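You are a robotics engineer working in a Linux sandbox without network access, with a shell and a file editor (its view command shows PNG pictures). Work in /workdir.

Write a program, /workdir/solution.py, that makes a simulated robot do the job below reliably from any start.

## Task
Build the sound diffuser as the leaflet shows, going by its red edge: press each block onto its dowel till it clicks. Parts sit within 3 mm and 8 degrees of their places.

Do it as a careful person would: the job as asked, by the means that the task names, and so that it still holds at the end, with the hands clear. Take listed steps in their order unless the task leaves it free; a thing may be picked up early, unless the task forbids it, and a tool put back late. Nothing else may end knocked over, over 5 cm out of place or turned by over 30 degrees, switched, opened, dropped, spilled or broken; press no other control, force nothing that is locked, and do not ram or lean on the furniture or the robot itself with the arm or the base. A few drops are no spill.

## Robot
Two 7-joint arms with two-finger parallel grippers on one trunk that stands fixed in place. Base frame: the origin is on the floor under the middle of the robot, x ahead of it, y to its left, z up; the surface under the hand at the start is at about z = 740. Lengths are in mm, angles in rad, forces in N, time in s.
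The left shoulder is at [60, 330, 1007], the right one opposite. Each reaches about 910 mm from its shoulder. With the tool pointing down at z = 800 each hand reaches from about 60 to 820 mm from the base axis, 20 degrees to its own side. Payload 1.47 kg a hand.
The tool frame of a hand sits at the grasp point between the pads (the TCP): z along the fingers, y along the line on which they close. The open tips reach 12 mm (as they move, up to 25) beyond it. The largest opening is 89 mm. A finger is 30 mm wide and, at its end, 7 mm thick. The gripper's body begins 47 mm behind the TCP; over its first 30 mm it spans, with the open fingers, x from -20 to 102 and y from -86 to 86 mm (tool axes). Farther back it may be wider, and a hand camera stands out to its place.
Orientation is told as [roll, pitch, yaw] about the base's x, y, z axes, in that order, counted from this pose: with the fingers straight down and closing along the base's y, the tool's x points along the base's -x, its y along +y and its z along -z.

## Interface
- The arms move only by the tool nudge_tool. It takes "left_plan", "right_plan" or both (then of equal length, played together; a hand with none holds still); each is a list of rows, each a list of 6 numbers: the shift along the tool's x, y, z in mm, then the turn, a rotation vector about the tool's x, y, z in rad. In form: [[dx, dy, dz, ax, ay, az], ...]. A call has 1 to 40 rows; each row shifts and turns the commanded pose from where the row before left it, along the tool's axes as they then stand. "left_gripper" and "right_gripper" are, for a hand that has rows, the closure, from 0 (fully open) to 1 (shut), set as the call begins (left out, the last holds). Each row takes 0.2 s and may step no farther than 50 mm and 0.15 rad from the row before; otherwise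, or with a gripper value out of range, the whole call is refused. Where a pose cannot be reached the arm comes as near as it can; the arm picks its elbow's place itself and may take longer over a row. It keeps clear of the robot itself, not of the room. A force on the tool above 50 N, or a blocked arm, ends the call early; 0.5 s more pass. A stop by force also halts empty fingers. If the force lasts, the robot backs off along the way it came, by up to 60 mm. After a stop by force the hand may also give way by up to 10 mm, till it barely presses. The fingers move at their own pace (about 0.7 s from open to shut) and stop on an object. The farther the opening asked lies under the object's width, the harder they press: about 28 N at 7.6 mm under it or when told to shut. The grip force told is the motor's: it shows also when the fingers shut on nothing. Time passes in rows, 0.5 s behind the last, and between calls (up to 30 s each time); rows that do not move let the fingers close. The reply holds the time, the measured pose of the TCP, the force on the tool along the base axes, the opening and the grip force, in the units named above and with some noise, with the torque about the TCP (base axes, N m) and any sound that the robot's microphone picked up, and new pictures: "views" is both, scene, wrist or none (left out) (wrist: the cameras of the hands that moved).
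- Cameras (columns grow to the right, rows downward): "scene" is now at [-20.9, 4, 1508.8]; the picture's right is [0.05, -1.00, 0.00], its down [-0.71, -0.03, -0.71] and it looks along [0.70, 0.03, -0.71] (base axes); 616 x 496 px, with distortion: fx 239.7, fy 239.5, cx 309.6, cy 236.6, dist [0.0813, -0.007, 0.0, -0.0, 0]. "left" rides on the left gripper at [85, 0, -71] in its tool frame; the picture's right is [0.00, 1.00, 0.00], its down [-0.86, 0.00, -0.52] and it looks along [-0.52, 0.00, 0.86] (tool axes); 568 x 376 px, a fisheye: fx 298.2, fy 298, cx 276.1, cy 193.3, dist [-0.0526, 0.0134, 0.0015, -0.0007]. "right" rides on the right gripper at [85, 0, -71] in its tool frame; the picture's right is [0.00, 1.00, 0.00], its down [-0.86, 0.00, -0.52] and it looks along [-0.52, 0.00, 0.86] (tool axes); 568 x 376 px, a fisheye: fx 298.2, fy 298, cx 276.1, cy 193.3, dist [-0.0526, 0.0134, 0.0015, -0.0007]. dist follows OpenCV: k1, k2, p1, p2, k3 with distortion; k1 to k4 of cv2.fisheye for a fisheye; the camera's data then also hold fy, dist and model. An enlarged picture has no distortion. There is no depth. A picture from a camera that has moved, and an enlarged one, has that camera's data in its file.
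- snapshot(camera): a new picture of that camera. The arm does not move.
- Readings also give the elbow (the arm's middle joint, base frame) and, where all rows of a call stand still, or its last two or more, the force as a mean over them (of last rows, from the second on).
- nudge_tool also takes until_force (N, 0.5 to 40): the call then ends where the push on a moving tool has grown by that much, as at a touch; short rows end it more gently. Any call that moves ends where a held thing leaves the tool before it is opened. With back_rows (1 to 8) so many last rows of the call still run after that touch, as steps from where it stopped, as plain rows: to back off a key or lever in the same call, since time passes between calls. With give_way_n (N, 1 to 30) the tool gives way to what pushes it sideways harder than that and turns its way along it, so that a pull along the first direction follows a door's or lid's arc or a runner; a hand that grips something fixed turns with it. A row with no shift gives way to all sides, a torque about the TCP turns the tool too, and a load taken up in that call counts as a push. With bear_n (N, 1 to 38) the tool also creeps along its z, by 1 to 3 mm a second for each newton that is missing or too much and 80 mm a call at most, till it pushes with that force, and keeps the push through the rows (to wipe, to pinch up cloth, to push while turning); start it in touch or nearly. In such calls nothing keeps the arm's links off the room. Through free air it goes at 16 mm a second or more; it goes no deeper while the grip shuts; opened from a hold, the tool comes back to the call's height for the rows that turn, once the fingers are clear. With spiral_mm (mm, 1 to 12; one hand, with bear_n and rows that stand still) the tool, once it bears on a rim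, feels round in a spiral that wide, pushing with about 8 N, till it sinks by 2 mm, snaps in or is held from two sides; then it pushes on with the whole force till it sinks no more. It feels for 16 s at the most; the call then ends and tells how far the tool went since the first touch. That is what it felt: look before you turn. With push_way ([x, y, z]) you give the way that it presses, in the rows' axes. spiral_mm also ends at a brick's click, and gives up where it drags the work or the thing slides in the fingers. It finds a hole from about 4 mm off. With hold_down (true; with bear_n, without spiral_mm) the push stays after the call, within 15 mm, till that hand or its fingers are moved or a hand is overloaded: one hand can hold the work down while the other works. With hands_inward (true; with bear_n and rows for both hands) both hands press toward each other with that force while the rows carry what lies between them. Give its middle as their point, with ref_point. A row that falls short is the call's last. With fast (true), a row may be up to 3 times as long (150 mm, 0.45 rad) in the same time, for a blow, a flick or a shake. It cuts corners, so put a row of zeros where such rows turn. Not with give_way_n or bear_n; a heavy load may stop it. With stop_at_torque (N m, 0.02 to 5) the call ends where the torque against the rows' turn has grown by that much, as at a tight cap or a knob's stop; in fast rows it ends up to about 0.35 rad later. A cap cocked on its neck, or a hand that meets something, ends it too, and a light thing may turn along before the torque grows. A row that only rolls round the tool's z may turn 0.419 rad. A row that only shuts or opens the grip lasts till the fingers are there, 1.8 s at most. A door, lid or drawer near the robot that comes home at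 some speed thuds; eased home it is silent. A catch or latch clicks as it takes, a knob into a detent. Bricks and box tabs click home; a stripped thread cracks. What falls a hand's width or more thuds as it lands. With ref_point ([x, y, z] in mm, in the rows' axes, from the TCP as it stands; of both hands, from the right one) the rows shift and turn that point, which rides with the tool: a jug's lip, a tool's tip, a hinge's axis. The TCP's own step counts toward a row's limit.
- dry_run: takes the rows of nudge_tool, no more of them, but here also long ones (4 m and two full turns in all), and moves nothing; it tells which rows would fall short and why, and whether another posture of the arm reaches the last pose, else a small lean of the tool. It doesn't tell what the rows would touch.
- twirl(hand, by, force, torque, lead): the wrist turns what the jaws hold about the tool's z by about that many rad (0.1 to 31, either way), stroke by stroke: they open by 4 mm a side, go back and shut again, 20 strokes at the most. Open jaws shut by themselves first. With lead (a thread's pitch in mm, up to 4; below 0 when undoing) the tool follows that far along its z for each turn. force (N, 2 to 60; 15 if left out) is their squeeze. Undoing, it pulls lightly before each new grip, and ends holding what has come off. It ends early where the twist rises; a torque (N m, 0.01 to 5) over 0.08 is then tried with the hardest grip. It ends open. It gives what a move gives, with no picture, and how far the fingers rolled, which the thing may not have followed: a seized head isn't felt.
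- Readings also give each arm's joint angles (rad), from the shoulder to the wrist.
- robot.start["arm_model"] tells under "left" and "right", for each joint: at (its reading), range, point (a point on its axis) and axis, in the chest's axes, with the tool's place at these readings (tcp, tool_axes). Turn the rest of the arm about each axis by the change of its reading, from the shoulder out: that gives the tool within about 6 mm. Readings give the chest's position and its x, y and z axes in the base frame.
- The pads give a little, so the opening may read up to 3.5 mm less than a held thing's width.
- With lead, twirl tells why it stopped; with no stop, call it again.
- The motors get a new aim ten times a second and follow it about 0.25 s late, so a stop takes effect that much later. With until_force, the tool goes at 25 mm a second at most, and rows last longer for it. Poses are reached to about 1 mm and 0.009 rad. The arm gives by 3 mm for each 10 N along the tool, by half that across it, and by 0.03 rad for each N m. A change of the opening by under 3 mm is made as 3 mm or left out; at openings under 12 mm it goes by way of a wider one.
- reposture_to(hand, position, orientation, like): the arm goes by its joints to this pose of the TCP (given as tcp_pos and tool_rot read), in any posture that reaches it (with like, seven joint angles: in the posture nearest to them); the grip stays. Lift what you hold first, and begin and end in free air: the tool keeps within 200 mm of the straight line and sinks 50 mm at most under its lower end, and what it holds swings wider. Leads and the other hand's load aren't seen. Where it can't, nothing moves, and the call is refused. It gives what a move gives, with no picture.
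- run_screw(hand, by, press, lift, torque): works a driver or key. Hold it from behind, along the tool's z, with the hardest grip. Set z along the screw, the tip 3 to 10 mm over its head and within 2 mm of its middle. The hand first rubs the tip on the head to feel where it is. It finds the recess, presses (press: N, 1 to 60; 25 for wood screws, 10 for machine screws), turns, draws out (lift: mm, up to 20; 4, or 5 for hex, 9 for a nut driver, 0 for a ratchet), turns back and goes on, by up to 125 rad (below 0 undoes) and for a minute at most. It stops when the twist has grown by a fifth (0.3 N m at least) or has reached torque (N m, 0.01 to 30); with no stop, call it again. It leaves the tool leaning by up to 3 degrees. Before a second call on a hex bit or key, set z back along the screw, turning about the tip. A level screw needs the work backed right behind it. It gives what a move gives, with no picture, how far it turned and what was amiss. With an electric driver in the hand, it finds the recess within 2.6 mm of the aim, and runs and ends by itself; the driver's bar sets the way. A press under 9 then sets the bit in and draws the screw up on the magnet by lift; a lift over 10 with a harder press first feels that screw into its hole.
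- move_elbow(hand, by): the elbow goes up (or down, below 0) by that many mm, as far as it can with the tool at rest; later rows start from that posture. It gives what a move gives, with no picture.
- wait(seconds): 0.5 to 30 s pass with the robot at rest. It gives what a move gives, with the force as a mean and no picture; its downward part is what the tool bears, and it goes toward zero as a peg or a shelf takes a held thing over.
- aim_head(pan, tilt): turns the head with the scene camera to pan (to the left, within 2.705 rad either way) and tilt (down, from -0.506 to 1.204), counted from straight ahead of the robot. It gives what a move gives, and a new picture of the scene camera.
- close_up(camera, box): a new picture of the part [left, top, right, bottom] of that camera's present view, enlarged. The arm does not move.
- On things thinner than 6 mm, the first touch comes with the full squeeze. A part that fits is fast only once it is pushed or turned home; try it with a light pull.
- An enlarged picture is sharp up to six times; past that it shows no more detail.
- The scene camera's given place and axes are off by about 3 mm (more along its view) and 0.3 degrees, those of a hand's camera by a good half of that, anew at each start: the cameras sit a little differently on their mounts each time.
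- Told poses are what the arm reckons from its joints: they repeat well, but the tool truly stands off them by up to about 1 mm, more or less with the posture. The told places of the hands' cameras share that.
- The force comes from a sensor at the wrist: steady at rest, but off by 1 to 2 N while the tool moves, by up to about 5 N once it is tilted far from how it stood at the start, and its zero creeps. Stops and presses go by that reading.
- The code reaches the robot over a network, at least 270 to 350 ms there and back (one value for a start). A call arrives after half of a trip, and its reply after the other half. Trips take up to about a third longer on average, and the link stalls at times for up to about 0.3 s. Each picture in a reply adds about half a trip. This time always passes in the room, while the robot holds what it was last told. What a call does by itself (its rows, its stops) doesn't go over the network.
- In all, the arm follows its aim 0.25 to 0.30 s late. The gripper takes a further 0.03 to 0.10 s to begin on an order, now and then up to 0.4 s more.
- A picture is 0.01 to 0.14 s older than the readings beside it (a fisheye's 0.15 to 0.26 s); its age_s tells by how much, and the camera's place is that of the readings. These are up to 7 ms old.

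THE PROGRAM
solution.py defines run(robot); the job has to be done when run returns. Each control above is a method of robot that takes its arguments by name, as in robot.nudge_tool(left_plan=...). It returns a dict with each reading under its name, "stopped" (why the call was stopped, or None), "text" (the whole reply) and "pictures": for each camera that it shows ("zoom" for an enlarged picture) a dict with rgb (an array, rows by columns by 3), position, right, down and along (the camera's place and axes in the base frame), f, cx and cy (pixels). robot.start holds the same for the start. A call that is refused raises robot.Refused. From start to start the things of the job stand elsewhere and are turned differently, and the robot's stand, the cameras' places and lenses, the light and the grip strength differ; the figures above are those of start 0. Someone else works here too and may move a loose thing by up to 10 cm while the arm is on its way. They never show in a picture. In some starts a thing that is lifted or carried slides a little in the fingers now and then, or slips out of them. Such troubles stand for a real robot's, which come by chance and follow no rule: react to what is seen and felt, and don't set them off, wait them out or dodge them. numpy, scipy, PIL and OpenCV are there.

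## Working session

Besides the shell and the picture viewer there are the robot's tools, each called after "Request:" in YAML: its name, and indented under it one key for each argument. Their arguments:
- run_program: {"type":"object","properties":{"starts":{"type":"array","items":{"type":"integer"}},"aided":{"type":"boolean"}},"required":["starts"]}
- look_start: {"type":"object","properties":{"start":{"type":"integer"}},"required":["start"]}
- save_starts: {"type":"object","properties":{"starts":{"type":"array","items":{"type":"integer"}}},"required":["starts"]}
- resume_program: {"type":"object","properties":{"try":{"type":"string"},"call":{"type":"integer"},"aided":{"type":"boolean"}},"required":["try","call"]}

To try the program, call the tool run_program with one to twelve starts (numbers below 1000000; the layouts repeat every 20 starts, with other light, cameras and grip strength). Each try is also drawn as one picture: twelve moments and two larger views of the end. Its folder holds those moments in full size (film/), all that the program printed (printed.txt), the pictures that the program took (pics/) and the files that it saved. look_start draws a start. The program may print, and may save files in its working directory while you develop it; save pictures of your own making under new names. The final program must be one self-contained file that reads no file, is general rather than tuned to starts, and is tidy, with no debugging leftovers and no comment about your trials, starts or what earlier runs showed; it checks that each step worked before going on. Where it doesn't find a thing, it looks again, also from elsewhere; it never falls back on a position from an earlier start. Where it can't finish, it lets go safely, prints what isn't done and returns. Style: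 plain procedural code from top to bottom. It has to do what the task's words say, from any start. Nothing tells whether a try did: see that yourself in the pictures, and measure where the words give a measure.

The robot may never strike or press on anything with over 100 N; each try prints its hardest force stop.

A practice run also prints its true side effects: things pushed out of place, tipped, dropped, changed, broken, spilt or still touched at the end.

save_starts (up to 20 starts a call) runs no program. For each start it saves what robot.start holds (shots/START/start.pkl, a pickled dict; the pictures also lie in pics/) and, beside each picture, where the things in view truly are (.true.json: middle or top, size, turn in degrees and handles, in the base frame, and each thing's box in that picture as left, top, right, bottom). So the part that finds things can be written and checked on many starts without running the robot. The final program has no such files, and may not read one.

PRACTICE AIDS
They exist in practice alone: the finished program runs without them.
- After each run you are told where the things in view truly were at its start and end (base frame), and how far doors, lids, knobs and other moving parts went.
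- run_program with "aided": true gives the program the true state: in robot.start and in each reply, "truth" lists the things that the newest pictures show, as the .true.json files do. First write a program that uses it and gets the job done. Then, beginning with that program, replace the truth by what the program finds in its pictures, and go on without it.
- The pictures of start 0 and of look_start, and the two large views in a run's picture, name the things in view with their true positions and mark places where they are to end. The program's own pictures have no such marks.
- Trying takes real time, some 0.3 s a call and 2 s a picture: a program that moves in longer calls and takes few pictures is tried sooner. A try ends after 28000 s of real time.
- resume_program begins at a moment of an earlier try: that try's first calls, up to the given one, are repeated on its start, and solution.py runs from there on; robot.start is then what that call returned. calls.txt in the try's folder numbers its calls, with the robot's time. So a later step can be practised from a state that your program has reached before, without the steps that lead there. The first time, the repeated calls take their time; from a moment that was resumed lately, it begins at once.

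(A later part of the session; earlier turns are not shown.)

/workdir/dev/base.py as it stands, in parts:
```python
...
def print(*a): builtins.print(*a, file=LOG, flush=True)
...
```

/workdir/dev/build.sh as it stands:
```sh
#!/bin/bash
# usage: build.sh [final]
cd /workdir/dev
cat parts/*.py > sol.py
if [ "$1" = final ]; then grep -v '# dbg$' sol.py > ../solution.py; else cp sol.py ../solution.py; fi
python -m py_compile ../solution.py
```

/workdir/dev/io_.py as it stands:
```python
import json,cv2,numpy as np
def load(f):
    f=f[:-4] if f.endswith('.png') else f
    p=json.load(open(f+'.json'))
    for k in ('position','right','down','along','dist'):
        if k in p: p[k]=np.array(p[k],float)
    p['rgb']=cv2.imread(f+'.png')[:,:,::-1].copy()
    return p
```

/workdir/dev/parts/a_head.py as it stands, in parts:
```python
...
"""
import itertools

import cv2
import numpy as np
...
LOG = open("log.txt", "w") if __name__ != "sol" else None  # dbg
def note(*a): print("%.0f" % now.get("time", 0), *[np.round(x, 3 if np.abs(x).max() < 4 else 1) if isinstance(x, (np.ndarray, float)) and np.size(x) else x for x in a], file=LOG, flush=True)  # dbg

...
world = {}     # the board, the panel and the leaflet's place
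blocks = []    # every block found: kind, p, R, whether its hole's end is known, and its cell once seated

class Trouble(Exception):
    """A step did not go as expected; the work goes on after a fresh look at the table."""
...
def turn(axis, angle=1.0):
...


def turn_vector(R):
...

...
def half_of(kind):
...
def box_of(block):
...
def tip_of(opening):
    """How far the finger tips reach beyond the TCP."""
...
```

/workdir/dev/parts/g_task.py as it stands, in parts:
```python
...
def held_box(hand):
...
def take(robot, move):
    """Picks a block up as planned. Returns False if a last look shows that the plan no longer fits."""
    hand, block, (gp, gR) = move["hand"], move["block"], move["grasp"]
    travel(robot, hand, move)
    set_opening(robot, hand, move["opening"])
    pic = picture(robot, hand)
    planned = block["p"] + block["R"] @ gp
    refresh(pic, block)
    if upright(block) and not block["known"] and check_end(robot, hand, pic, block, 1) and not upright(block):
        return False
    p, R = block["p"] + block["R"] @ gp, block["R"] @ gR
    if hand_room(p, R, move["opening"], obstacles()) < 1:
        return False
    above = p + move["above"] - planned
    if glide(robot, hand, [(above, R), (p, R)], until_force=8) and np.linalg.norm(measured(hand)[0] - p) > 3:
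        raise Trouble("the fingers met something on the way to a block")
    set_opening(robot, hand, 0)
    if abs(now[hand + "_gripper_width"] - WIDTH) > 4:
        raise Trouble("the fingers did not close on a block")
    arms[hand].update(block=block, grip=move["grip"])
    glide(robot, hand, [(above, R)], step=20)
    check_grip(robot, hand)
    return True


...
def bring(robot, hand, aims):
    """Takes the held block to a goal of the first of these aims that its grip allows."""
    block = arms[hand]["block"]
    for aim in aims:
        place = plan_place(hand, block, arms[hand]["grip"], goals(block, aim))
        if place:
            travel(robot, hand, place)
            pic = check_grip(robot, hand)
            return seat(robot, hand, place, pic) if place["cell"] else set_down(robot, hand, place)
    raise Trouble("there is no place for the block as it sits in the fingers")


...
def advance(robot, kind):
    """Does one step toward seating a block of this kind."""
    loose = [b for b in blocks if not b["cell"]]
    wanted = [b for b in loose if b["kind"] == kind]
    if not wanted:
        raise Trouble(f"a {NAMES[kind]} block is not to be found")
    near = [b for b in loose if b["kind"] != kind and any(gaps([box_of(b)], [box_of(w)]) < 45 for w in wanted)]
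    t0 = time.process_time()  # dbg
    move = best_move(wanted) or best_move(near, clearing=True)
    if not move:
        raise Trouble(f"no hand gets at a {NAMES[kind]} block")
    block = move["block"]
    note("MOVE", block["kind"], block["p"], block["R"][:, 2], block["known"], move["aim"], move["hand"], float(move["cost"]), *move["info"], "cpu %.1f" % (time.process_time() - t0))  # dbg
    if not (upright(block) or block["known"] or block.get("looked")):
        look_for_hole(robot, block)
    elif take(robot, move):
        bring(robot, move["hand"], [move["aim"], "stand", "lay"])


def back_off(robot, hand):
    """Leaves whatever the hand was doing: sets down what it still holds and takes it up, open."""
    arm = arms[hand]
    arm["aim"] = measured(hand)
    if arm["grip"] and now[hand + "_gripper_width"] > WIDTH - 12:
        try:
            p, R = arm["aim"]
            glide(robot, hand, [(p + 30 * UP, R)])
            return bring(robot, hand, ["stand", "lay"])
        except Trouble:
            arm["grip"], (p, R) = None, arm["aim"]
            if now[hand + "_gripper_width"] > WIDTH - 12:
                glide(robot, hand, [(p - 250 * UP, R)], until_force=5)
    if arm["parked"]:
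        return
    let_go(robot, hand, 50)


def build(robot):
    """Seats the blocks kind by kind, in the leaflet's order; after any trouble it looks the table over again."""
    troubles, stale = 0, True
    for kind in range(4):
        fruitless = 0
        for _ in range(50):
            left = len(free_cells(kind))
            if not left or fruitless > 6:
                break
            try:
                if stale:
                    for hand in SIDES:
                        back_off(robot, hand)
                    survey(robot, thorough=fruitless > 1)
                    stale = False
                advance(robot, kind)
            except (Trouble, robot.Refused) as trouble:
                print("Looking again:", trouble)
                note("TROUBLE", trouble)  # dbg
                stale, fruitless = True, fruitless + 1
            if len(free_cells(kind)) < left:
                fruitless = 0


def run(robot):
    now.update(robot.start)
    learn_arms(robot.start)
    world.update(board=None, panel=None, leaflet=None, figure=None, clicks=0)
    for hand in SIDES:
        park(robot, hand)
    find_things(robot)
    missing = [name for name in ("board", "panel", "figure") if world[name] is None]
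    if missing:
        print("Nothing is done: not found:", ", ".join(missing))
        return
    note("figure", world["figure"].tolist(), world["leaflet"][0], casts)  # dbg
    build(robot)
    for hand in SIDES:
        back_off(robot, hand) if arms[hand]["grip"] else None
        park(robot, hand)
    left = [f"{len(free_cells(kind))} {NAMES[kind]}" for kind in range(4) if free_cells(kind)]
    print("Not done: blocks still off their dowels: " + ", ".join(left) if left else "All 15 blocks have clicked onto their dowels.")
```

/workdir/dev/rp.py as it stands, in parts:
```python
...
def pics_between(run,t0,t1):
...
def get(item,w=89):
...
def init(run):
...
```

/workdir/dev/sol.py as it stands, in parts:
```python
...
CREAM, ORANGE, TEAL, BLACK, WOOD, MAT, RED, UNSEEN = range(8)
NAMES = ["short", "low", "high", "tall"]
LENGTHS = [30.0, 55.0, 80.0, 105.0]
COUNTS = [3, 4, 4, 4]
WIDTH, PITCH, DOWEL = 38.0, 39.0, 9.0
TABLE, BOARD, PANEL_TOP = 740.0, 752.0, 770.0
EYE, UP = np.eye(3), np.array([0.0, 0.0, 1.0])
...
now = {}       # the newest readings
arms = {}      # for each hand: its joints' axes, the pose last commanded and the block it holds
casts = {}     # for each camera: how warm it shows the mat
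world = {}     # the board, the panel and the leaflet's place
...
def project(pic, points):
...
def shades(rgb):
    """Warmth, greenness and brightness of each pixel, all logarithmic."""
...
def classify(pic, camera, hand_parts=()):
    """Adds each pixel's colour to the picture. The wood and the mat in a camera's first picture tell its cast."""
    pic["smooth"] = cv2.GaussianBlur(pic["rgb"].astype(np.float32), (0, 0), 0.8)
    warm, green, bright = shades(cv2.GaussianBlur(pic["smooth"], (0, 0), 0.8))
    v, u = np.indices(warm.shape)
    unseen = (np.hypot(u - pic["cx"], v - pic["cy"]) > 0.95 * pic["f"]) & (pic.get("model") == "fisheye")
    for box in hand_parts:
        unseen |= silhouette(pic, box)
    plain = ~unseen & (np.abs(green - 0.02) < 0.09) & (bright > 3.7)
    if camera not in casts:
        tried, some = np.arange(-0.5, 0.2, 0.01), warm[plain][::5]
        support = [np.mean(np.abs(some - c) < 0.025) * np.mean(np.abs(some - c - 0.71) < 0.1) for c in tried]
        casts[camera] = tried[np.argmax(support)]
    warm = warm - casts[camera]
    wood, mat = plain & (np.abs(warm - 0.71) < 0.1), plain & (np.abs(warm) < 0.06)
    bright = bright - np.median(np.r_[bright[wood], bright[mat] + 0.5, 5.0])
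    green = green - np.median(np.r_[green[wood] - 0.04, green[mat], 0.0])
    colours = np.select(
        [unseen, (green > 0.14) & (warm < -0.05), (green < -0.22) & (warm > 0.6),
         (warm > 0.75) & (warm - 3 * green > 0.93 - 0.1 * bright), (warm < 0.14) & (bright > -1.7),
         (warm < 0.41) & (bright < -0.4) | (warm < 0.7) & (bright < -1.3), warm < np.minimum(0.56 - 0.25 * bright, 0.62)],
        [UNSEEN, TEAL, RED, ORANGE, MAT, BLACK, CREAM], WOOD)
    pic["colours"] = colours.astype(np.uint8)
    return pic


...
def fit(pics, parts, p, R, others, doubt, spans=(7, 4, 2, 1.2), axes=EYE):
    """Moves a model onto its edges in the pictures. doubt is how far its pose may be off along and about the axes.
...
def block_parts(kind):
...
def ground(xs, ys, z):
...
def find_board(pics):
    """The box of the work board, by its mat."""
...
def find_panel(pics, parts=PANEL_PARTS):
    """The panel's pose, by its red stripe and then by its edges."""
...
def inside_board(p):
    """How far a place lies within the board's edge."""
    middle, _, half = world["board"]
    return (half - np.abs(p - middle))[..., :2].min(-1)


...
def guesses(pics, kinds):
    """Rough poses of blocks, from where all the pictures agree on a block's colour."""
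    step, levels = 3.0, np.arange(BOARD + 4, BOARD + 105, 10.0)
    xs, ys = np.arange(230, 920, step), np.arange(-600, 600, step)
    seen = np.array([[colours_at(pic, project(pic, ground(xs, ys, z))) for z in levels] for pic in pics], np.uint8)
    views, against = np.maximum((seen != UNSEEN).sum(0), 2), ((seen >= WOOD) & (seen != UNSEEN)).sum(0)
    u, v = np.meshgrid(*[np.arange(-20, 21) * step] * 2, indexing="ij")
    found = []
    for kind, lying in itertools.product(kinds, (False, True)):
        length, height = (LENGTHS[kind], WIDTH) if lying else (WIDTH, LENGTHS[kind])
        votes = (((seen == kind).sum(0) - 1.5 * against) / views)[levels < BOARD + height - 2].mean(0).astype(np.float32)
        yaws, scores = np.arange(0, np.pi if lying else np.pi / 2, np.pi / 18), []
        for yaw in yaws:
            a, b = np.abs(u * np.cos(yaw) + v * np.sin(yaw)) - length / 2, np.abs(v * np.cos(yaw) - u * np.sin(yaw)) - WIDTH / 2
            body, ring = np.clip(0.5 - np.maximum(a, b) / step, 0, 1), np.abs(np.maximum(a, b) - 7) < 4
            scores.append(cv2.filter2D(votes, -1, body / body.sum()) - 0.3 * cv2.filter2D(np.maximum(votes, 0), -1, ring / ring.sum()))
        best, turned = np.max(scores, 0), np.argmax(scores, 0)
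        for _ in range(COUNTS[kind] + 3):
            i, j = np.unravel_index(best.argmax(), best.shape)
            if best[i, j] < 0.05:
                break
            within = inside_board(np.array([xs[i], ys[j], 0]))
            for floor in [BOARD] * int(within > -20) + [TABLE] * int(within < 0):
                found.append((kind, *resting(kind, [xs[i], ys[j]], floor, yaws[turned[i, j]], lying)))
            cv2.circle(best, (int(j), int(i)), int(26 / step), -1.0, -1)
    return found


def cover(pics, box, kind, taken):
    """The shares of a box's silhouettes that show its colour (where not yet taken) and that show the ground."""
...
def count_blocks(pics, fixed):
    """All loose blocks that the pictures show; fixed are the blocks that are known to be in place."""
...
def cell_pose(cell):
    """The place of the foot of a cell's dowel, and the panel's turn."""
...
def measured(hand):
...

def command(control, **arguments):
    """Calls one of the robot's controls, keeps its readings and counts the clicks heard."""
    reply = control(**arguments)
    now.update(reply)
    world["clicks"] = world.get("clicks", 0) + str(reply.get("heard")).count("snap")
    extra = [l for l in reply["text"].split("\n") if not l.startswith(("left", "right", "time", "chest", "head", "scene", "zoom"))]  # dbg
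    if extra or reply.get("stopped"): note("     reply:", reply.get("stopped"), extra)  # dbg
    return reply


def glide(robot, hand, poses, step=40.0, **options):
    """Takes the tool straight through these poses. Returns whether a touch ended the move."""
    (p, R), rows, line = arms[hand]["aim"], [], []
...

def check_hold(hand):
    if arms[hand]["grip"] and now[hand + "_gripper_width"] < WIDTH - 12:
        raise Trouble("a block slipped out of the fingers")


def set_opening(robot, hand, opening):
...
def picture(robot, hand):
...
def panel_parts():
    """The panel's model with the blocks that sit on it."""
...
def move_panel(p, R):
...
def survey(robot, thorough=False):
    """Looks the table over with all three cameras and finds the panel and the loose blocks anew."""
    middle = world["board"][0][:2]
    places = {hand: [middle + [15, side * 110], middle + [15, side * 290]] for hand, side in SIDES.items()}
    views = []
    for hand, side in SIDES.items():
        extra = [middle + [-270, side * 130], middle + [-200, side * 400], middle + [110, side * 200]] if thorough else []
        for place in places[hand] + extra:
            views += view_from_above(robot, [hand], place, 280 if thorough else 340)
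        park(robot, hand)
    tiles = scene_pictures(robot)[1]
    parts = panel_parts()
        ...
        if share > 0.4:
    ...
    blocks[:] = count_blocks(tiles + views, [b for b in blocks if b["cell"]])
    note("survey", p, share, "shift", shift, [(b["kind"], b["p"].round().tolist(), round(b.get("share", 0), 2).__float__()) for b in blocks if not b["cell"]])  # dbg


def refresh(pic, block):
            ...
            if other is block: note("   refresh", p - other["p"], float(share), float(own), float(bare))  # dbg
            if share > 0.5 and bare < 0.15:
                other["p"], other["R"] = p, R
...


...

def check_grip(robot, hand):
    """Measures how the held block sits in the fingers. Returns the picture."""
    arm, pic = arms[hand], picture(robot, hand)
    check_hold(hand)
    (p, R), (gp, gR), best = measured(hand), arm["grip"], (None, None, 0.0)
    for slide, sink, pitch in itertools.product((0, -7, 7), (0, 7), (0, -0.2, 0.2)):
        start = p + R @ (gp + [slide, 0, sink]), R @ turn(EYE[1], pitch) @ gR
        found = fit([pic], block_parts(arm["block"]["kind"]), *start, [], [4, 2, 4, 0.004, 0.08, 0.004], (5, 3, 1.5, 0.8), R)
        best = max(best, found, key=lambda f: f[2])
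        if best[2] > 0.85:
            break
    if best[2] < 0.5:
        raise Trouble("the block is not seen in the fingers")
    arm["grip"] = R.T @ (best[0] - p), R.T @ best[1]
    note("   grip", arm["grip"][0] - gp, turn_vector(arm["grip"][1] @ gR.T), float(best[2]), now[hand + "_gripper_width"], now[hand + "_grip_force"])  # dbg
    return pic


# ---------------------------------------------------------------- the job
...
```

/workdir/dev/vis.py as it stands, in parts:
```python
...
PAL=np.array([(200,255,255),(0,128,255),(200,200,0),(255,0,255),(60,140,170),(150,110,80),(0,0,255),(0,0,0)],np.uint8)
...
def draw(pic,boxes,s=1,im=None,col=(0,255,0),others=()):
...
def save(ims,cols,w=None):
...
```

```bash
cd /workdir/runs; cat 008_start0/log.txt 008_start21/log.txt | grep -E " hole 3" | cut -c1-60 | head -30; grep -v "reply:" 008_start21/log.txt | grep -v travel | awk '$1>2228' | cut -c1-135 | head -48
```

```text
2431    hole 3 up -0.001 0.006
2527    hole 3 side -0.003 0.067
2534    hole 3 side 0.023 0.031
2660    hole 3 side 0.269 0.331
2670    hole 3 side 0.678 0.835
2678    hole 3 side -0.063 -0.018
2235    hole 3 up -0.012 0.022
2331    hole 3 side 0.007 0.033
2231 MOVE 3 [ 756.3 -328.2  804.5] [0. 0. 1.] False dowel right -0.162 tilt 0 lean 0 end 0 room 9.0 open 56 (2, 4) [0.0, 1.0, 0.0, 0.9,
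2235    refresh [-0.507  1.116 -0.   ] 0.898 0.808 0.073
2235    hole 3 up -0.012 0.022
2243    grip [-0.752 -0.351  1.951] [-0.001 -0.009  0.   ] 1.0 38.0 27.9
2246    grip [0.142 0.4   0.802] [-0.001 -0.     0.   ] 1.0 38.0 27.8
2246    panel [-0.596 -0.642 -2.713] [-0.     0.    -0.011] 0.793
2252    lowered to 1.972 [0, 80, 0, 80] [0.097 0.181 1.972] [ 0.1  0.1 -0.3]
2270    pressed 30 1.097 [ 2.    -0.723] [5.1 2.4 6.1] 0
2287    pressed 38 1.004 [ 3.405 -0.839] [1.2 4.1 6.7] 0
2288 TROUBLE the right hand was stopped: None
2294    grip [-0.853  0.024 -0.078] [-0.    -0.016  0.   ] 1.0 38.0 27.3
2299    set down [ 0.258 -0.045 -2.776]
2322 survey [ 565.3 -102.8  770. ] 0.728 shift [-4. -2.  0.] [(3, [740.0, -178.0, 771.0], 0.81), (3, [818.0, 77.0, 771.0], 0.79), (3, [
2322 MOVE 3 [ 740.3 -177.6  771. ] [ 0.061  0.998 -0.   ] False lay right 1.04 tilt 0 lean 0 end 0 room 9.0 open 56 None [0.2, 1.0, 0.0
2331    refresh [-1.326 -0.125 -0.   ] 1.0 0.819 0.062
2331    hole 3 side 0.007 0.033
2331 MOVE 3 [ 739.  -177.8  771. ] [-0.071 -0.997  0.   ] True stand right 1.865 tilt 20 lean 0 end 70 room 6.8 open 56 None [0.1, 0.9,
2338    refresh [-0.105 -1.165 -0.   ] 0.843 0.86 0.045
2345    grip [0.01  0.66  1.746] [ 0.    -0.006  0.   ] 1.0 38.0 27.7
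2353    grip [ 6.9 -0.7  0.4] [-0.   0.2 -0. ] 0.61 38.0 27.7
2355 TROUBLE the right hand was stopped: None
2404 survey [ 565.5 -102.   770. ] 0.771 shift [-3.726 -1.117  0.   ] [(3, [814.0, 162.0, 771.0], 0.8), (3, [817.0, 76.0, 771.0], 0.74)
2404 MOVE 3 [445.6 -37.2 759. ] [-0.457  0.89   0.   ] False lay left 1.054 tilt 0 lean 0 end 0 room 7.8 open 56 None [0.7, 0.4, 0.0, 2
2418    refresh [-0.106 -1.216 -0.   ] 1.0 0.423 0.436
2418 TROUBLE a tall block is not where it was
2464 survey [ 565.4 -101.9  770. ] 0.736 shift [-3.783 -0.979  0.   ] [(3, [814.0, 162.0, 771.0], 0.76), (3, [817.0, 76.0, 771.0], 0.74
2464 MOVE 3 [445.5 -37.  759. ] [-0.457  0.89   0.   ] False lay left 1.054 tilt 0 lean 0 end 0 room 7.9 open 56 None [0.7, 0.4, 0.0, 2
2476    refresh [-0.683 -0.056 -0.   ] 0.773 0.409 0.449
2476 TROUBLE a tall block is not where it was
2521 survey [ 565.5 -102.   770. ] 0.767 shift [-3.684 -1.114  0.   ] [(3, [814.0, 162.0, 771.0], 0.81), (3, [818.0, 76.0, 771.0], 0.77
2521 MOVE 3 [445.7 -37.3 759. ] [-0.457  0.89   0.   ] False lay left 1.054 tilt 0 lean 0 end 0 room 7.7 open 56 None [0.7, 0.4, 0.0, 2
2535    refresh [-0.899  0.089 -0.   ] 0.83 0.41 0.449
2535 TROUBLE a tall block is not where it was
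2579 survey [ 565.6 -102.9  770. ] 0.77 shift [-3.637 -2.097  0.   ] [(3, [814.0, 162.0, 771.0], 0.88), (3, [818.0, 76.0, 771.0], 0.78)
2579 MOVE 3 [445.7 -38.3 759. ] [-0.454  0.891 -0.   ] False lay left 1.054 tilt 0 lean 0 end 0 room 7.5 open 56 None [0.7, 0.4, 0.0, 2
2594    refresh [-0.558  0.139 -0.   ] 1.0 0.413 0.446
2594 TROUBLE a tall block is not where it was
2638 survey [ 565.6 -102.   770. ] 0.758 shift [-3.637 -1.181  0.   ] [(3, [814.0, 162.0, 771.0], 0.78), (3, [817.0, 76.0, 771.0], 0.76
2638 MOVE 3 [445.6 -37.2 759. ] [-0.456  0.89   0.   ] False lay left 1.054 tilt 0 lean 0 end 0 room 7.9 open 56 None [0.7, 0.4, 0.0, 2
2649    refresh [-0.843  0.229 -0.   ] 0.795 0.399 0.449
2649 TROUBLE a tall block is not where it was
```

```bash
cd /workdir/dev; cat > t1.py <<'EOF'
from rp import *
run='008_start21'; init(run); print(casts)
its=pics_between(run,2343,2356)+pics_between(run,2416,2419)+pics_between(run,2402,2406)[-1:]; print([(i[0],i[1],i[2]) for i in its])
P=[get(i,38 if i[1]<2356 else 56) for i in its if i[2]!='scene']
save([np.hstack([p['rgb'][:,:,::-1],PAL[p['colours']]]) for p in P],1,1000)
EOF
rm -f m.png; python t1.py; awk '$1>2340 && $1<2366' ../runs/008_start21/log.txt | cut -c1-200
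```

```text
{'scene': np.float64(-0.08999999999999964), 'left': np.float64(-0.1499999999999997), 'right': np.float64(-0.05999999999999961)}
[(1082, 2345.6, 'right'), (1086, 2353.0, 'right'), (1121, 2417.9, 'right'), (1117, 2405.6, 'zoom')]
2345      reply: None ['taken']
2345    grip [0.01  0.66  1.746] [ 0.    -0.006  0.   ] 1.0 38.0 27.7
2345    travel right [403.    6.7 896.5] stops 3 room 40.0
2353      reply: None ['taken']
2353    grip [ 6.9 -0.7  0.4] [-0.   0.2 -0. ] 0.61 38.0 27.7
2355 TROUBLE the right hand was stopped: None
2359      reply: stopped in row 1 (right hand): the force on the tool changed by as much as was asked; the commanded pose now lies on the row's line, as far along as the tool got ["stopped in row 1 (r
2361    travel right [ 330. -600. 1050.] stops 1 room 40.0
2365    travel left [630.1  43.6 933. ] stops 1 room 40.0
```

View /workdir/dev/m.png

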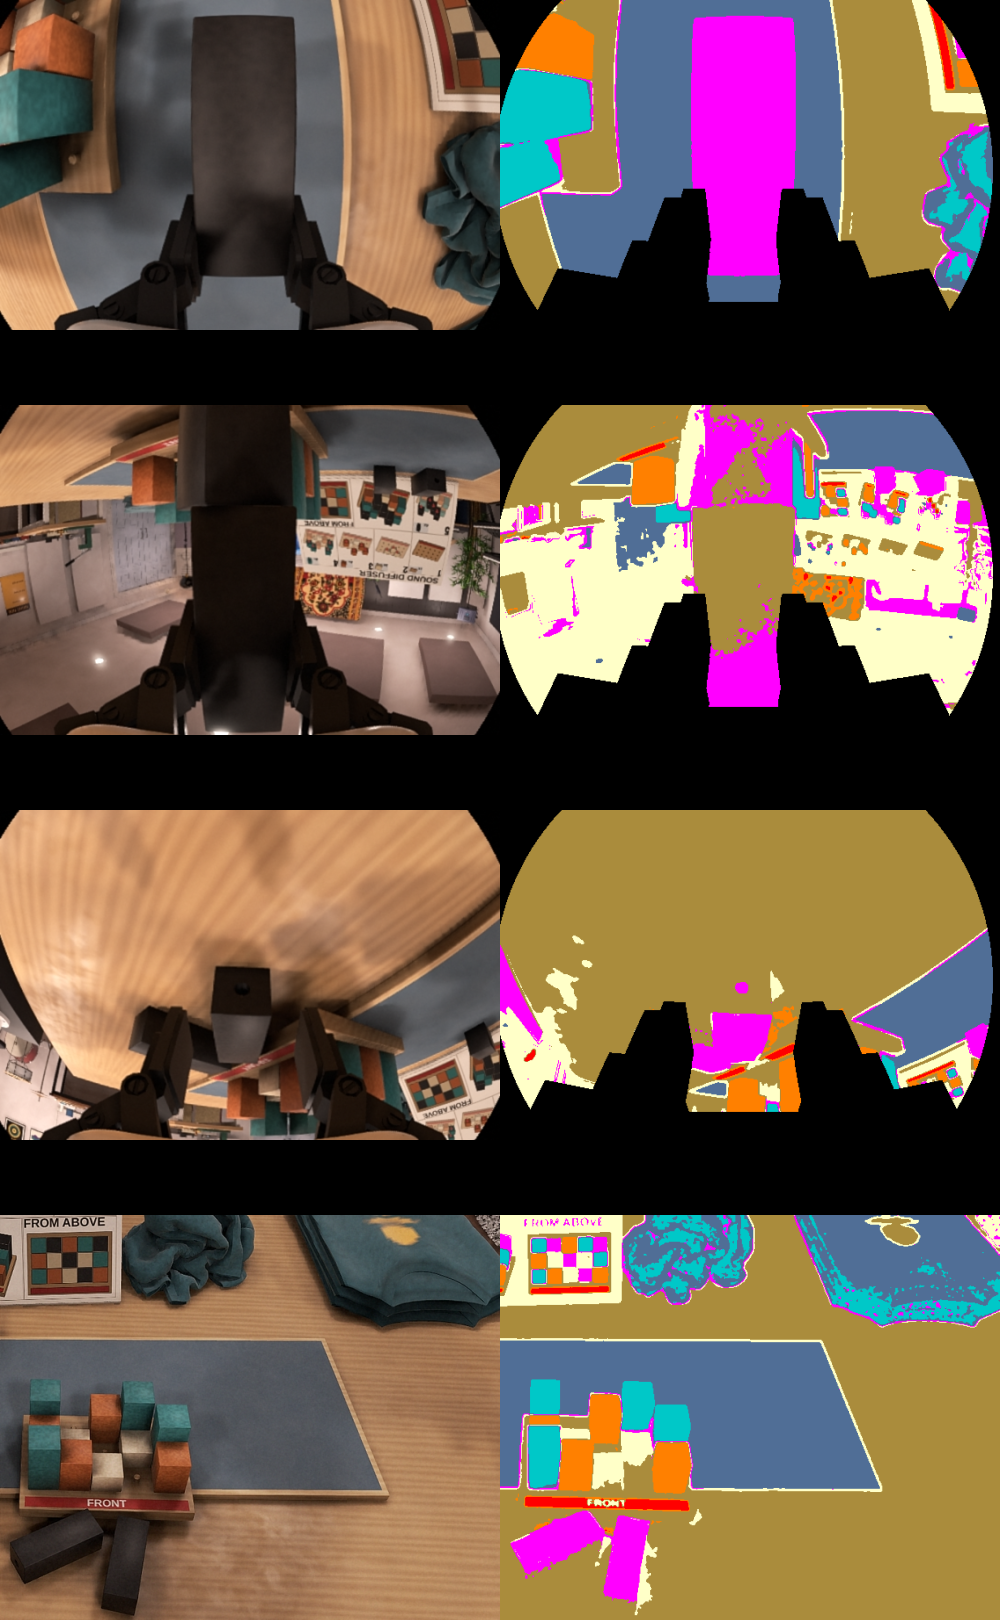

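```bash
cd /workdir/dev; cat > t1.py <<'EOF'
from rp import *
def stats(p,pts,tag):
    w,g,b=shades(cv2.GaussianBlur(p['smooth'],(0,0),0.8))
    wood=(p['colours']==WOOD)&(b>3.7)
    ref=np.median(b[wood])
    for name,(u,v) in pts.items():
        print(tag,name,p['smooth'][v,u].round(),'warm %.2f green %.2f bright %.2f'%(w[v,u]-casts[tag],g[v,u],b[v,u]-ref))
run='008_start21'; init(run)
its=pics_between(run,2350,2356)+pics_between(run,2416,2419)
P=[get(i,38 if i[1]<2356 else 56) for i in its]
s=568/500
f=lambda u,v:(int(u*s),int(v*s))
stats(P[0],{'held':f(245,140),'held2':f(245,200),'below':f(245,70),'orange':f(150,80)},'right')
stats(P[1],{'end':f(225,165),'end2':f(255,195),'top':f(240,230),'shadow':f(240,148),'shadow2':f(290,160),'other':f(140,215),'orange':f(270,285)},'right')
# darkest orange / wood pixels over many pictures
import sol
for run in ('008_start0','008_start21'):
    init(run)
    its=[i for i in pics_between(run,30,1500) if i[2] in('left','right')][::6]
    H=np.zeros((14,12),int)
    for i in its:
        p=get(i,50); w,g,b=shades(cv2.GaussianBlur(p['smooth'],(0,0),0.8)); w=w-casts[i[2]]
        wood=(p['colours']==WOOD)&(b>3.7)
        if wood.sum()<3000: continue
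        b=b-np.median(b[wood]); k=(p['colours']!=UNSEEN)&(w>0.4)
        # keep only rays that hit the working area
        G=ground(np.arange(330,800,1.5),np.arange(-420,330,1.5),760); sp=np.rint(project(p,G.reshape(-1,3))).astype(int)
        ok=(sp[:,0]>=0)&(sp[:,0]<568)&(sp[:,1]>=0)&(sp[:,1]<376); m=np.zeros((376,568),np.uint8); m[sp[ok,1],sp[ok,0]]=1
        k&=cv2.dilate(m,np.ones((5,5),np.uint8))>0
        H+=np.histogram2d(b[k],w[k],[np.arange(-3,-0.19,0.2),np.arange(0.4,2.81,0.2)])[0].astype(int)
    print(run,'rows bright -3.., cols warm .4..'); 
    for j,r in enumerate(H): print('%5.1f'%(-3+.2*j),' '.join('%6d'%x for x in r[:9]))
EOF
python t1.py
```

```text
right held [23. 14.  8.] warm 0.91 green 0.02 bright -1.94
right held2 [21. 14.  9.] warm 0.76 green -0.01 bright -1.92
right below [17. 10.  7.] warm 0.73 green -0.08 bright -2.11
right orange [190.  96.  54.] warm 1.28 green -0.06 bright -0.13
right end [24. 15. 10.] warm 0.82 green -0.02 bright -2.10
right end2 [25. 16. 10.] warm 0.86 green 0.01 bright -2.06
right top [85. 73. 68.] warm 0.27 green -0.04 bright -0.64
right shadow [146.  99.  64.] warm 0.85 green 0.02 bright -0.39
right shadow2 [161. 112.  81.] warm 0.73 green -0.01 bright -0.25
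right other [42. 30. 22.] warm 0.66 green -0.02 bright -1.49
right orange [231. 196. 161.] warm 0.43 green 0.01 bright 0.24
008_start0 rows bright -3.., cols warm .4..
 -3.0     49      1      2     33     47     31     13      0      0
 -2.8     94      3      6     26     27     44     29      1      0
 -2.6    125     35     27     59     47     49     35      2      0
 -2.4    161     37     32    103     89    119     51      8      0
 -2.2    240     59     58     85    142    212     61      2      2
 -2.0    633    107    172    182    539    673     69     10      0
 -1.8    953    438    422    443   1273   1387    184     20      0
 -1.6    748    970    873    698   1911   1804    385     21      0
 -1.4   1301   1789   1349   1182   3541   2584    686      1      0
 -1.2   1692   2265   2458   1420   5556   4416    386      0      0
 -1.0   3456   5325   6640   1346   4947   2901     17      0      0
 -0.8   4649  11500  15852   1215   6465   1812      0      0      0
 -0.6   6996  28113  34756   5121  16253    142      0      0      0
 -0.4  12933  85775  78774  22430  18095      0      0      0      0
008_start21 rows bright -3.., cols warm .4..
 -3.0      7      0     11      0      5      2      0      0      0
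 -2.8    133      5     23      3     34     56      5      0      0
 -2.6    527     35     32     23     82    184     51      6      0
 -2.4   1139     21     58     41     79    193    132     17      0
 -2.2   1595     45     71     89    119    253    237     11      0
 -2.0   2689     79    125    336    210    458    468     25      2
 -1.8   1665    117    675    829    409   1183    938     61      1
 -1.6   1421    507   2132   1603   1244   3558   1111     38      0
 -1.4    893   1533   3964   2263   2586   5345   1208     79      0
 -1.2    881   3364   5373   2058   4432   9530    571      0      0
 -1.0   1636   7118   6257   2746   8260  11314     44      0      0
 -0.8   4059  14641  14090   4339  11371   8171      0      0      0
 -0.6   5357  24775  22629   7685  12596   3055      0      0      0
 -0.4   7782  52972  65762  23930  14149    215      0      0      0
```

```bash
cd /workdir/dev; cat > ed.py <<'EOF'
import glob
def rep(old,new,count=1):
    hits=[f for f in sorted(glob.glob('/workdir/dev/parts/*.py')) if old in open(f).read()]
    assert len(hits)==1,(len(hits),old[:70])
    s=open(hits[0]).read(); assert count==0 or s.count(old)==count,(s.count(old),old[:70])
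    open(hits[0],'w').write(s.replace(old,new))
def func(name,new):
    """replace whole top-level function"""
    import re
    for f in sorted(glob.glob('/workdir/dev/parts/*.py')):
        s=open(f).read(); m=re.search(r'^def %s\(.*?(?=^def |^# -----|\Z)'%name,s,re.S|re.M)
        if m:
            tail='\n\n\n' if new.strip() else ''
            t=s[:m.start()]+new.strip('\n')+tail+s[m.end():]
            if f.endswith('g_task.py'): t=t.rstrip('\n')+'\n'
            open(f,'w').write(t); return
    raise KeyError(name)
EOF
cat > e1.py <<'EOF'
from ed import *
rep('''        [unseen, (green > 0.14) & (warm < -0.05), (green < -0.22) & (warm > 0.6),
         (warm > 0.75) & (warm - 3 * green > 0.93 - 0.1 * bright), (warm < 0.14) & (bright > -1.7),
         (warm < 0.41) & (bright < -0.4) | (warm < 0.7) & (bright < -1.3), warm < np.minimum(0.56 - 0.25 * bright, 0.62)],
        [UNSEEN, TEAL, RED, ORANGE, MAT, BLACK, CREAM], WOOD)''','''        [unseen, (green > 0.14) & (warm < -0.05), (warm < 1.1) & (bright < -1.7), (green < -0.22) & (warm > 0.6),
         (warm > 0.75) & (warm - 3 * green > 0.93 - 0.1 * bright), warm < 0.14,
         (warm < 0.41) & (bright < -0.4) | (warm < 0.75) & (bright < -1.3), warm < np.minimum(0.56 - 0.25 * bright, 0.62)],
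        [UNSEEN, TEAL, BLACK, RED, ORANGE, MAT, BLACK, CREAM], WOOD)''')
rep('''    xs, ys = np.arange(230, 920, step), np.arange(-600, 600, step)
''','''    middle, _, half = world["board"]
    xs, ys = np.arange(250, middle[0] + half[0] + 80, step), middle[1] + np.arange(-half[1] - 120, half[1] + 120, step)
''')
rep("- 0.3 * cv2.filter2D(np.maximum(votes, 0), -1, ring / ring.sum()))","- 0.5 * cv2.filter2D(np.maximum(votes, 0), -1, ring / ring.sum()))")
rep("for _ in range(COUNTS[kind] + 3):","for _ in range(COUNTS[kind] + 4):")
rep("            if share > 0.5 and bare < 0.15:","            if share > 0.5 and bare < 0.15 or share > 0.75 and own > 0.25:")
func('command','''
def command(control, **arguments):
    """Calls one of the robot's controls and keeps its readings and the sounds of the dowels."""
    reply = control(**arguments)
    now.update(reply)
    sounds.extend(re.findall("snap|pop", str(reply.get("heard"))))
    extra = [l[:150] for l in reply["text"].split("\\n") if not l.startswith(("left", "right", "time", "chest", "head", "scene", "zoom", "taken", "stopped"))]  # dbg
    extra = [l for l in extra if "times; it has" not in l and l != "heard: snap"]  # dbg
    if extra or reply.get("stopped") and "as much as was asked" not in reply["stopped"]: note("     reply:", reply.get("stopped"), extra)  # dbg
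    return reply
''')
rep("import itertools\n","import itertools\nimport re\n")
rep("blocks = []    #","sounds = []    # every snap and pop heard\nblocks = []    #")
rep(", figure=None, clicks=0)",", figure=None)")
rep('''def check_hold(hand):''','''def rise(robot, hand, by):
    """Takes the tool straight up into free air, where the readings tell again which pose it is commanded to."""
    count = int(by / 25) + 1
    command(robot.nudge_tool, **{hand + "_plan": [[*(measured(hand)[1][2] * by / count), 0, 0, 0]] * count})
    arms[hand]["aim"] = measured(hand)
    check_hold(hand)


def push(robot, hand, force, depth):
    """Pushes slowly straight down till this force is reached, giving way to the sides, and eases off again."""
    p, R = arms[hand]["aim"]
    rows = [[*(-2 * R[2]), 0, 0, 0]] * (depth // 2)
    if not command(robot.nudge_tool, **{hand + "_plan": rows}, until_force=force, give_way_n=2)["stopped"]:
        arms[hand]["aim"] = p - depth * UP, R
        glide(robot, hand, [(np.r_[p[:2], measured(hand)[0][2]], R)], step=5)
    arms[hand]["aim"] = measured(hand)


def feel_round(robot, hand):
    """Bears lightly on the rim that the held block stands on and circles till it sinks."""
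    way = -arms[hand]["aim"][1][2]
    command(robot.nudge_tool, **{hand + "_plan": [[0.0] * 6] * 2}, bear_n=10, spiral_mm=3, push_way=way.tolist())
    arms[hand]["aim"] = measured(hand)


def check_hold(hand):''')
func('let_go','''
def let_go(robot, hand, height):
    arms[hand].update(block=None, grip=None)
    set_opening(robot, hand, WIDTH + 14)
    rise(robot, hand, height)
''')
func('press','''
def press_top(robot, hand, top):
    """Presses on a block's top with the shut finger tips."""
    R = arms[hand]["aim"][1]
    set_opening(robot, hand, 0)
    glide(robot, hand, [(top + (8 + 15 * abs(R[2, 0])) * UP - tip_of(0) * R[:, 2], R)])
    push(robot, hand, 32, 50)
    rise(robot, hand, 40)


def soles_height(hand, foot):
    p, R, half = held_box(hand)
    return (p - half[2] * R[:, 2] - foot)[2]


def lower(robot, hand, cell, foot):
    """Squares the held block to the panel and lowers it toward the dowel's foot, shying from each neighbour's rim."""
    (gp, gR), panel, (_, held, half) = arms[hand]["grip"], world["panel"][1], held_box(hand)
    sole = gp - gR[:, 2] * half[2]
    R = max(panel @ turn(UP, np.arange(4) * np.pi / 2), key=lambda Q: np.trace(Q.T @ held)) @ gR.T
    glide(robot, hand, [(foot + soles_height(hand, foot) * UP - R @ sole, R)])
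    tops = {b["cell"]: LENGTHS[b["kind"]] for b in blocks if b["cell"]}
    rims = [(tops.get((cell[0] + dy, cell[1] + dx), 0), panel @ [dx, dy, 0]) for dx, dy in ((1, 0), (-1, 0), (0, 1), (0, -1))]
    home, path = foot - measured(hand)[1] @ sole, []
    for level in sorted({top for top, _ in rims if top}, reverse=True):
        aside = -0.9 * sum(way for top, way in rims if top == level)
        path += [home + aside + (level + h) * UP for h in (4, -3)]
    glide(robot, hand, [(spot, R) for spot in path + [home + (DOWEL + 4) * UP, home + 2 * UP]], until_force=6)
    note("   lowered to", float(soles_height(hand, foot)), [int(t) for t, _ in rims], measured(hand)[0] - home, np.array(now[hand + "_ft_force"]))  # dbg
''')
func('seat','''
def seat(robot, hand, cell, pic):
    """Puts the held block onto the dowel of this cell and presses it till it clicks."""
    block = arms[hand]["block"]
    for _ in range(3):
        around = [box_of(b) for b in blocks if not b["cell"] and b is not block] + [held_box(hand)]
        p, R, share = fit([pic], panel_parts(), *world["panel"], around, [5, 5, 3, 0.001, 0.001, 0.05], (7, 4, 2, 1.2))
        note("   panel", p - world["panel"][0], turn_vector(R @ world["panel"][1].T)[2:], float(share))  # dbg
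        if share < 0.45:
            raise Trouble("the panel is not where it was")
        move_panel(np.r_[p[:2], PANEL_TOP], turn(UP, np.arctan2(R[1, 0], R[0, 0])))
        foot = np.r_[cell_pose(cell)[0][:2], p[2]]
        start = soles_height(hand, foot)
        sounds.clear()
        lower(robot, hand, cell, foot)
        for _ in range(4):
            if soles_height(hand, foot) < DOWEL + 4:
                push(robot, hand, 24, 40)
                note("   pushed", float(soles_height(hand, foot)), (held_box(hand)[0] - foot)[:2], np.array(now[hand + "_ft_force"]), sounds)  # dbg
            if sounds or soles_height(hand, foot) < DOWEL / 2:
                break
            feel_round(robot, hand)
            note("   FELT", float(soles_height(hand, foot)), (held_box(hand)[0] - foot)[:2], np.array(now[hand + "_ft_force"]), sounds)  # dbg
        if not sounds:
            check_grip(robot, hand)
        if sounds[-1:] == ["snap"] or not sounds and soles_height(hand, foot) < DOWEL / 2:
            block.update(p=cell_pose(cell)[0] + UP * LENGTHS[block["kind"]] / 2, R=world["panel"][1], known=True)
            let_go(robot, hand, 45)
            if not sounds:
                press_top(robot, hand, foot + UP * LENGTHS[block["kind"]])
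                note("   TOP PRESSED", sounds)  # dbg
            block["cell"] = cell if sounds[-1:] == ["snap"] else None
            return
        rise(robot, hand, start - soles_height(hand, foot))
        pic = check_grip(robot, hand)
    raise Trouble(f"a {NAMES[block['kind']]} block did not go onto its dowel")
''')
rep('''            return seat(robot, hand, place, pic) if''','''            return seat(robot, hand, place["cell"], pic) if''')
func('check_grip','''
def check_grip(robot, hand):
    """Measures how the held block sits in the fingers. Returns the picture."""
    arm, pic = arms[hand], picture(robot, hand)
    check_hold(hand)
    (p, R), (gp, gR), best = measured(hand), arm["grip"], (None, None, 0.0)
    for pitch, slide, sink in itertools.product((0, -0.2, 0.2), (0, -7, 7), (0, 7, -7, -14)):
        start = p + R @ (gp + [slide, 0, sink]), R @ turn(EYE[1], pitch) @ gR
        q, Q, share = fit([pic], block_parts(arm["block"]["kind"]), *start, [], [4, 2, 4, 0.004, 0.08, 0.004], (5, 3, 1.5, 0.8), R)
        best = max(best, (q, Q, share + 0.1 * (pitch == slide == sink == 0)), key=lambda found: found[2])
        if best[2] > 0.9:
            break
    if best[2] < 0.55:
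        raise Trouble("the block is not seen in the fingers")
    arm["grip"] = R.T @ (best[0] - p), R.T @ best[1]
    note("   grip", arm["grip"][0] - gp, turn_vector(arm["grip"][1] @ gR.T)[1:2], float(best[2]), now[hand + "_gripper_width"], now[hand + "_grip_force"])  # dbg
    return pic
''')
rep('''            p, R = arm["aim"]
            glide(robot, hand, [(p + 30 * UP, R)])
''','''            rise(robot, hand, 30)
''')
rep('''                    survey(robot, thorough=fruitless > 1)
''','''                    survey(robot, thorough=fruitless > 2)
                    if len(blocks) < sum(COUNTS) and fruitless <= 2:
                        survey(robot, thorough=True)
''')
rep('''[(b["kind"], b["p"].round().tolist(), round(b.get("share", 0), 2).__float__()) for b in blocks if not b["cell"]])''','''len(blocks), " ".join("%d:%d,%d,%d" % (b["kind"], *b["p"]) for b in blocks if not b["cell"]))''')
rep('''def note(*a): print("%.0f" % now.get("time", 0), *[np.round(x, 3 if np.abs(x).max() < 4 else 1) if''','''np.set_printoptions(suppress=True)  # dbg
def note(*a): print("%.0f" % now.get("time", 0), *[np.round(x, 3 if np.abs(x).max() < 0.3 else 2 if np.abs(x).max() < 2 else 1) if''')
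rep('''block["p"], block["R"][:, 2], block["known"], move["aim"], move["hand"], float(move["cost"]), *move["info"],''','''block["p"].round().astype(int), block["R"][:, 2].round(1), "known" * block["known"], move["aim"], move["hand"], float(move["cost"]), *move["info"][:2],''')
EOF
python e1.py && ./build.sh && cat t_census.py | head -40
```

```text
from ds import data,truth_blocks,STARTS
from vis import *
import time,sys
for s in [int(a) for a in sys.argv[1:]] or STARTS:
    casts.clear(); P,T=data(s); B=truth_blocks(s); t0=time.time()
    sc=[prep(P[i]) for i in (4,5)]; hs=[prep(P[i]) for i in (8,9,16,17)]
    a=find_panel(sc); b=fit(hs,PANEL_PARTS,*a,[],[10,10,0,0,0,.1],(10,6,3,2))
    for p in sc: p['position']=p['position']+(b[0]-a[0])
    world['board']=find_board(sc); pan=[t for t in T if 'panel' in t['name']][0]
    fig=read_figure(prep(P[7]))
    lf=find_leaflet(prep(P[3])); print('leaf',lf and (lf[0],lf[1][0].round(),lf[1][2].round()),casts); t1=time.time(); F=count_blocks(sc+hs,[])
    c,R,h=world['board']
    print(s,'board',c.round(),h.round(),'pan',(a[0]-pan['centre'])[:2].round(1),(b[0]-pan['centre'])[:2].round(1),'front dowel x %.0f edge %.0f'%(min((b[0]+b[1]@[u,v,0])[0] for u in(-78,78) for v in(-29.5,48.5)),c[0]-h[0]),None if fig is None else ' '.join(''.join('SLHT'[k] for k in r) for r in fig[::-1]),len(F),'t %.1f %.1f'%(t1-t0,time.time()-t1))
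    E=[]
    for t in B:
        f=min(F,key=lambda f:np.linalg.norm(f['p']-t['p'])); e=np.linalg.norm((f['p']-t['p']))
        w=np.degrees(np.arccos(np.abs(f['R'].T@t['R']).max(0).min())); ly=abs(f['R'][2,2])<.5
        if e>6 or f['share']<.5 or f['kind']!=t['kind'] or ly!=t['lying']: print('   BAD',t['kind'],t['p'],t['lying'],f['kind'],f['p'].round(),ly,round(w),round(f['share'],2))
        E.append((e,w,-f['share']))
    print('    mean',np.mean(E,0).round(2),'max',np.max(E,0).round(2))
save([draw(p,[box_of(f) for f in F]) for p in sc+hs],2)
```

```bash
cd /workdir/dev; python t_census.py 2>&1 | grep -E "BAD|mean|Error" | cut -c1-100
cat > t_sv.py <<'EOF'
"""redo the census of the survey that ended at time t:  t_sv.py run t [seated cells...]"""
from rp import *
import sys,sol
run,t=sys.argv[1],float(sys.argv[2]); init(run)
L=open(f'../runs/{run}/log.txt').read().split('\n')
t0=max([0]+[float(l.split()[0]) for l in L if ('TROUBLE' in l or 'figure' in l or 'survey' in l) and float(l.split()[0])<t-1])
its=[i for i in pics_between(run,t0+1,t+0.9) if i[2]!='scene']
P=[get(i,56) for i in its]; tiles=P[-3:]; views=[p for p,i in zip(P[:-3],its) if i[2]!='zoom' and p['position'][2]>980]
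world.update(board=find_board(tiles),panel=find_panel(tiles))
fig=np.array([[2,1,0,3,1],[1,0,3,0,2],[2,3,1,2,3]])
blocks[:]=[dict(kind=fig[int(c[0]),int(c[1])],cell=(int(c[0]),int(c[1]))) for c in sys.argv[3:]]
p,R,share=fit(views,panel_parts(),*world['panel'],[],[10,10,0,0,0,.1],(10,6,3,2))
shift=p-fit(tiles,panel_parts(),p,R,[],[8,8,0,0,0,0],(12,7,4,2))[0]
for x in tiles: x['position']=x['position']+shift
move_panel(p,R)
import time; t1=time.time()
F=count_blocks(tiles+views,blocks[:])
print(len(views),'views',len(F),'%.1fs'%(time.time()-t1)," ".join("%d:%d,%d,%d(%.1f)"%(b["kind"],*b["p"],b['share']) for b in F if not b["cell"]))
save([draw(p,[box_of(f) for f in F]) for p in [tiles[2]]+views[:3]],2,560)
EOF
python t_sv.py 008_start0 205 13; python t_sv.py 008_start0 256 13; python t_sv.py 008_start0 995 13;  python t_sv.py 008_start21 2322 00 01 02 04 10 11 13 14 20 22 23
```

```text
   BAD 0 [592. 224. 767.] False 0 [593. 224. 767.] False 1 0.49
    mean [ 2.36  5.69 -0.73] max [ 3.54 41.18 -0.49]
    mean [ 1.32  1.04 -0.74] max [ 1.99  3.07 -0.55]
    mean [ 1.03  9.97 -0.78] max [ 1.81 43.8  -0.6 ]
    mean [ 1.33  6.43 -0.71] max [ 2.13 44.02 -0.52]
    mean [ 1.04  1.74 -0.74] max [ 1.79  3.57 -0.58]
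   BAD 0 [587. 255. 767.] False 0 [587. 256. 767.] False 2 0.49
    mean [ 3.04  3.96 -0.73] max [ 4.5  30.7  -0.49]
    mean [ 2.41  6.77 -0.7 ] max [ 3.59 43.35 -0.51]
   BAD 3 [758. 148. 771.] True 3 [757. 147. 771.] True 1 0.47
   BAD 2 [678. 128. 771.] True 2 [681. 150. 771.] True 2 0.5
   BAD 2 [689. 193. 792.] False 2 [681. 150. 771.] True 11 0.5
    mean [ 6.28  2.45 -0.63] max [48.65 14.59 -0.47]
   BAD 0 [557. 309. 767.] False 0 [555. 307. 767.] False 0 0.49
    mean [ 2.38  2.27 -0.64] max [ 4.26 20.86 -0.49]
    mean [ 1.67  2.39 -0.76] max [ 2.25 18.42 -0.55]
2 views 14 2.9s 2:706,110,770(0.9) 3:816,155,770(1.0) 1:576,116,771(0.9) 2:732,240,771(0.8) 2:729,-214,771(0.7) 1:611,-223,771(0.9) 3:796,-228,770(0.9) 1:741,318,770(0.9) 2:675,-308,771(0.7) 3:791,-300,770(0.6) 0:593,223,767(0.6) 3:761,181,804(0.9) 1:652,-380,770(0.8)
8 views 14 4.7s 2:705,110,771(0.8) 3:815,155,770(0.8) 2:732,240,770(0.9) 1:575,116,770(0.8) 2:729,-213,771(0.7) 3:790,-299,771(0.9) 3:797,-226,771(0.8) 2:674,-307,771(0.8) 1:740,318,770(0.9) 1:610,-222,771(0.7) 3:760,181,804(0.9) 1:651,-378,771(0.8) 0:593,224,766(0.7)
2 views 13 2.8s 2:706,110,770(0.9) 3:816,155,770(1.0) 2:732,240,771(0.8) 2:730,-213,770(0.7) 1:611,-223,771(0.9) 3:796,-227,771(0.9) 1:741,319,770(0.9) 3:791,-300,770(0.8) 0:593,224,767(0.7) 3:760,181,804(0.9) 1:652,-380,770(0.9) 1:334,-37,759(0.8)
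4 views 14 1.2s 3:740,-177,770(0.7) 3:817,76,770(0.8) 3:814,163,770(0.8)
```

```bash
cd /workdir/dev; sed -i 's/and p\[.position.\]\[2\]>980\]/]/' t_sv.py; cat >> t_sv.py <<'EOF'
if os.environ.get('K'):
    k=int(os.environ['K']); pics=tiles+views
    for kind,p,R in guesses(pics,[k]):
        q,Q,share=fit(pics,block_parts(kind),p,R,[box_of(b) for b in blocks],[8,8,0,0,0,.2],(8,5,3))
        print(p.round(),q.round(),'lying' if abs(Q[2,2])<.5 else 'up','%.2f'%share,np.round(cover(pics,(q,Q,half_of(k)),k,[np.zeros(x['colours'].shape,bool) for x in pics]),2))
EOF
K=0 python t_sv.py 008_start0 256 13 | tail -12; K=3 python t_sv.py 008_start21 2322 00 01 02 04 10 11 13 14 20 22 23 | tail -12
```

```text
8 views 14 4.7s 2:705,110,771(0.8) 3:815,155,770(0.8) 2:732,240,770(0.9) 1:575,116,770(0.8) 2:729,-213,771(0.7) 3:790,-299,771(0.9) 3:797,-226,771(0.8) 2:674,-307,771(0.8) 1:740,318,770(0.9) 1:610,-222,771(0.7) 3:760,181,804(0.9) 1:651,-378,771(0.8) 0:593,224,766(0.7)
[592. 223. 767.] [593. 224. 767.] up 0.67 [   0.8     0.02 9303.69]
[415.  -2. 755.] [414.  -1. 755.] up 0.62 [    0.52     0.43 10428.4 ]
[592. 223. 771.] [591. 224. 771.] lying 0.38 [   0.83    0.04 8132.92]
[412.   1. 759.] [415.  -1. 759.] lying 0.40 [   0.55    0.4  9624.48]
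[292. -34. 792.] [290. -32. 792.] up 0.11 [   0.83    0.04 4830.2 ]
[ 736. -157.  804.] [ 735. -156.  805.] up 0.23 [    0.58     0.36 19950.05]
[ 739. -178.  771.] [ 740. -178.  771.] lying 0.66 [    0.85     0.12 26390.35]
[817.  77. 771.] [817.  77. 771.] lying 0.76 [    0.82     0.1  21499.14]
[817. 161. 771.] [814. 163. 771.] lying 0.78 [    0.83     0.11 20949.06]
[844.  77. 771.] [840.  76. 771.] lying 0.46 [    0.72     0.1  20214.3 ]
[844.  77. 759.] [840.  78. 759.] lying 0.56 [    0.76     0.13 20880.38]
[841. 164. 771.] [840. 159. 771.] lying 0.44 [    0.72     0.13 19248.56]
[841. 164. 759.] [840. 164. 759.] lying 0.48 [    0.76     0.14 20278.92]
[793. 164. 771.] [794. 166. 771.] lying 0.41 [    0.69     0.26 21849.97]
[ 742. -202.  771.] [ 739. -195.  771.] lying 0.44 [    0.77     0.2  26082.69]
[ 742. -154.  771.] [ 741. -156.  771.] lying 0.37 [    0.7      0.27 26683.26]
```

```bash
cd /workdir/dev; cat > t1.py <<'EOF'
from rp import *
ims=[]
for run,t0,t1,c in (('008_start0',219,258,[414,-1,755]),('008_start21',2302,2324,[418,1,792])):
    init(run)
    for i in pics_between(run,t0,t1):
        if i[2]=='scene': continue
        p=get(i,56); u,v=np.rint(project(p,np.array(c,float))).astype(int)
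        h,w=p['colours'].shape
        if 0<=u<w and 0<=v<h:
            im=np.pad(np.stack([p['rgb'][:,:,::-1],PAL[p['colours']]]),((0,0),(60,60),(60,60),(0,0)))[:,v:v+120,u:u+120]
            ims.append(cv2.resize(np.vstack(im),None,fx=1.3,fy=1.3))
save(ims,7)
EOF
rm -f m.png; python t1.py
```

```text
(no output)
```

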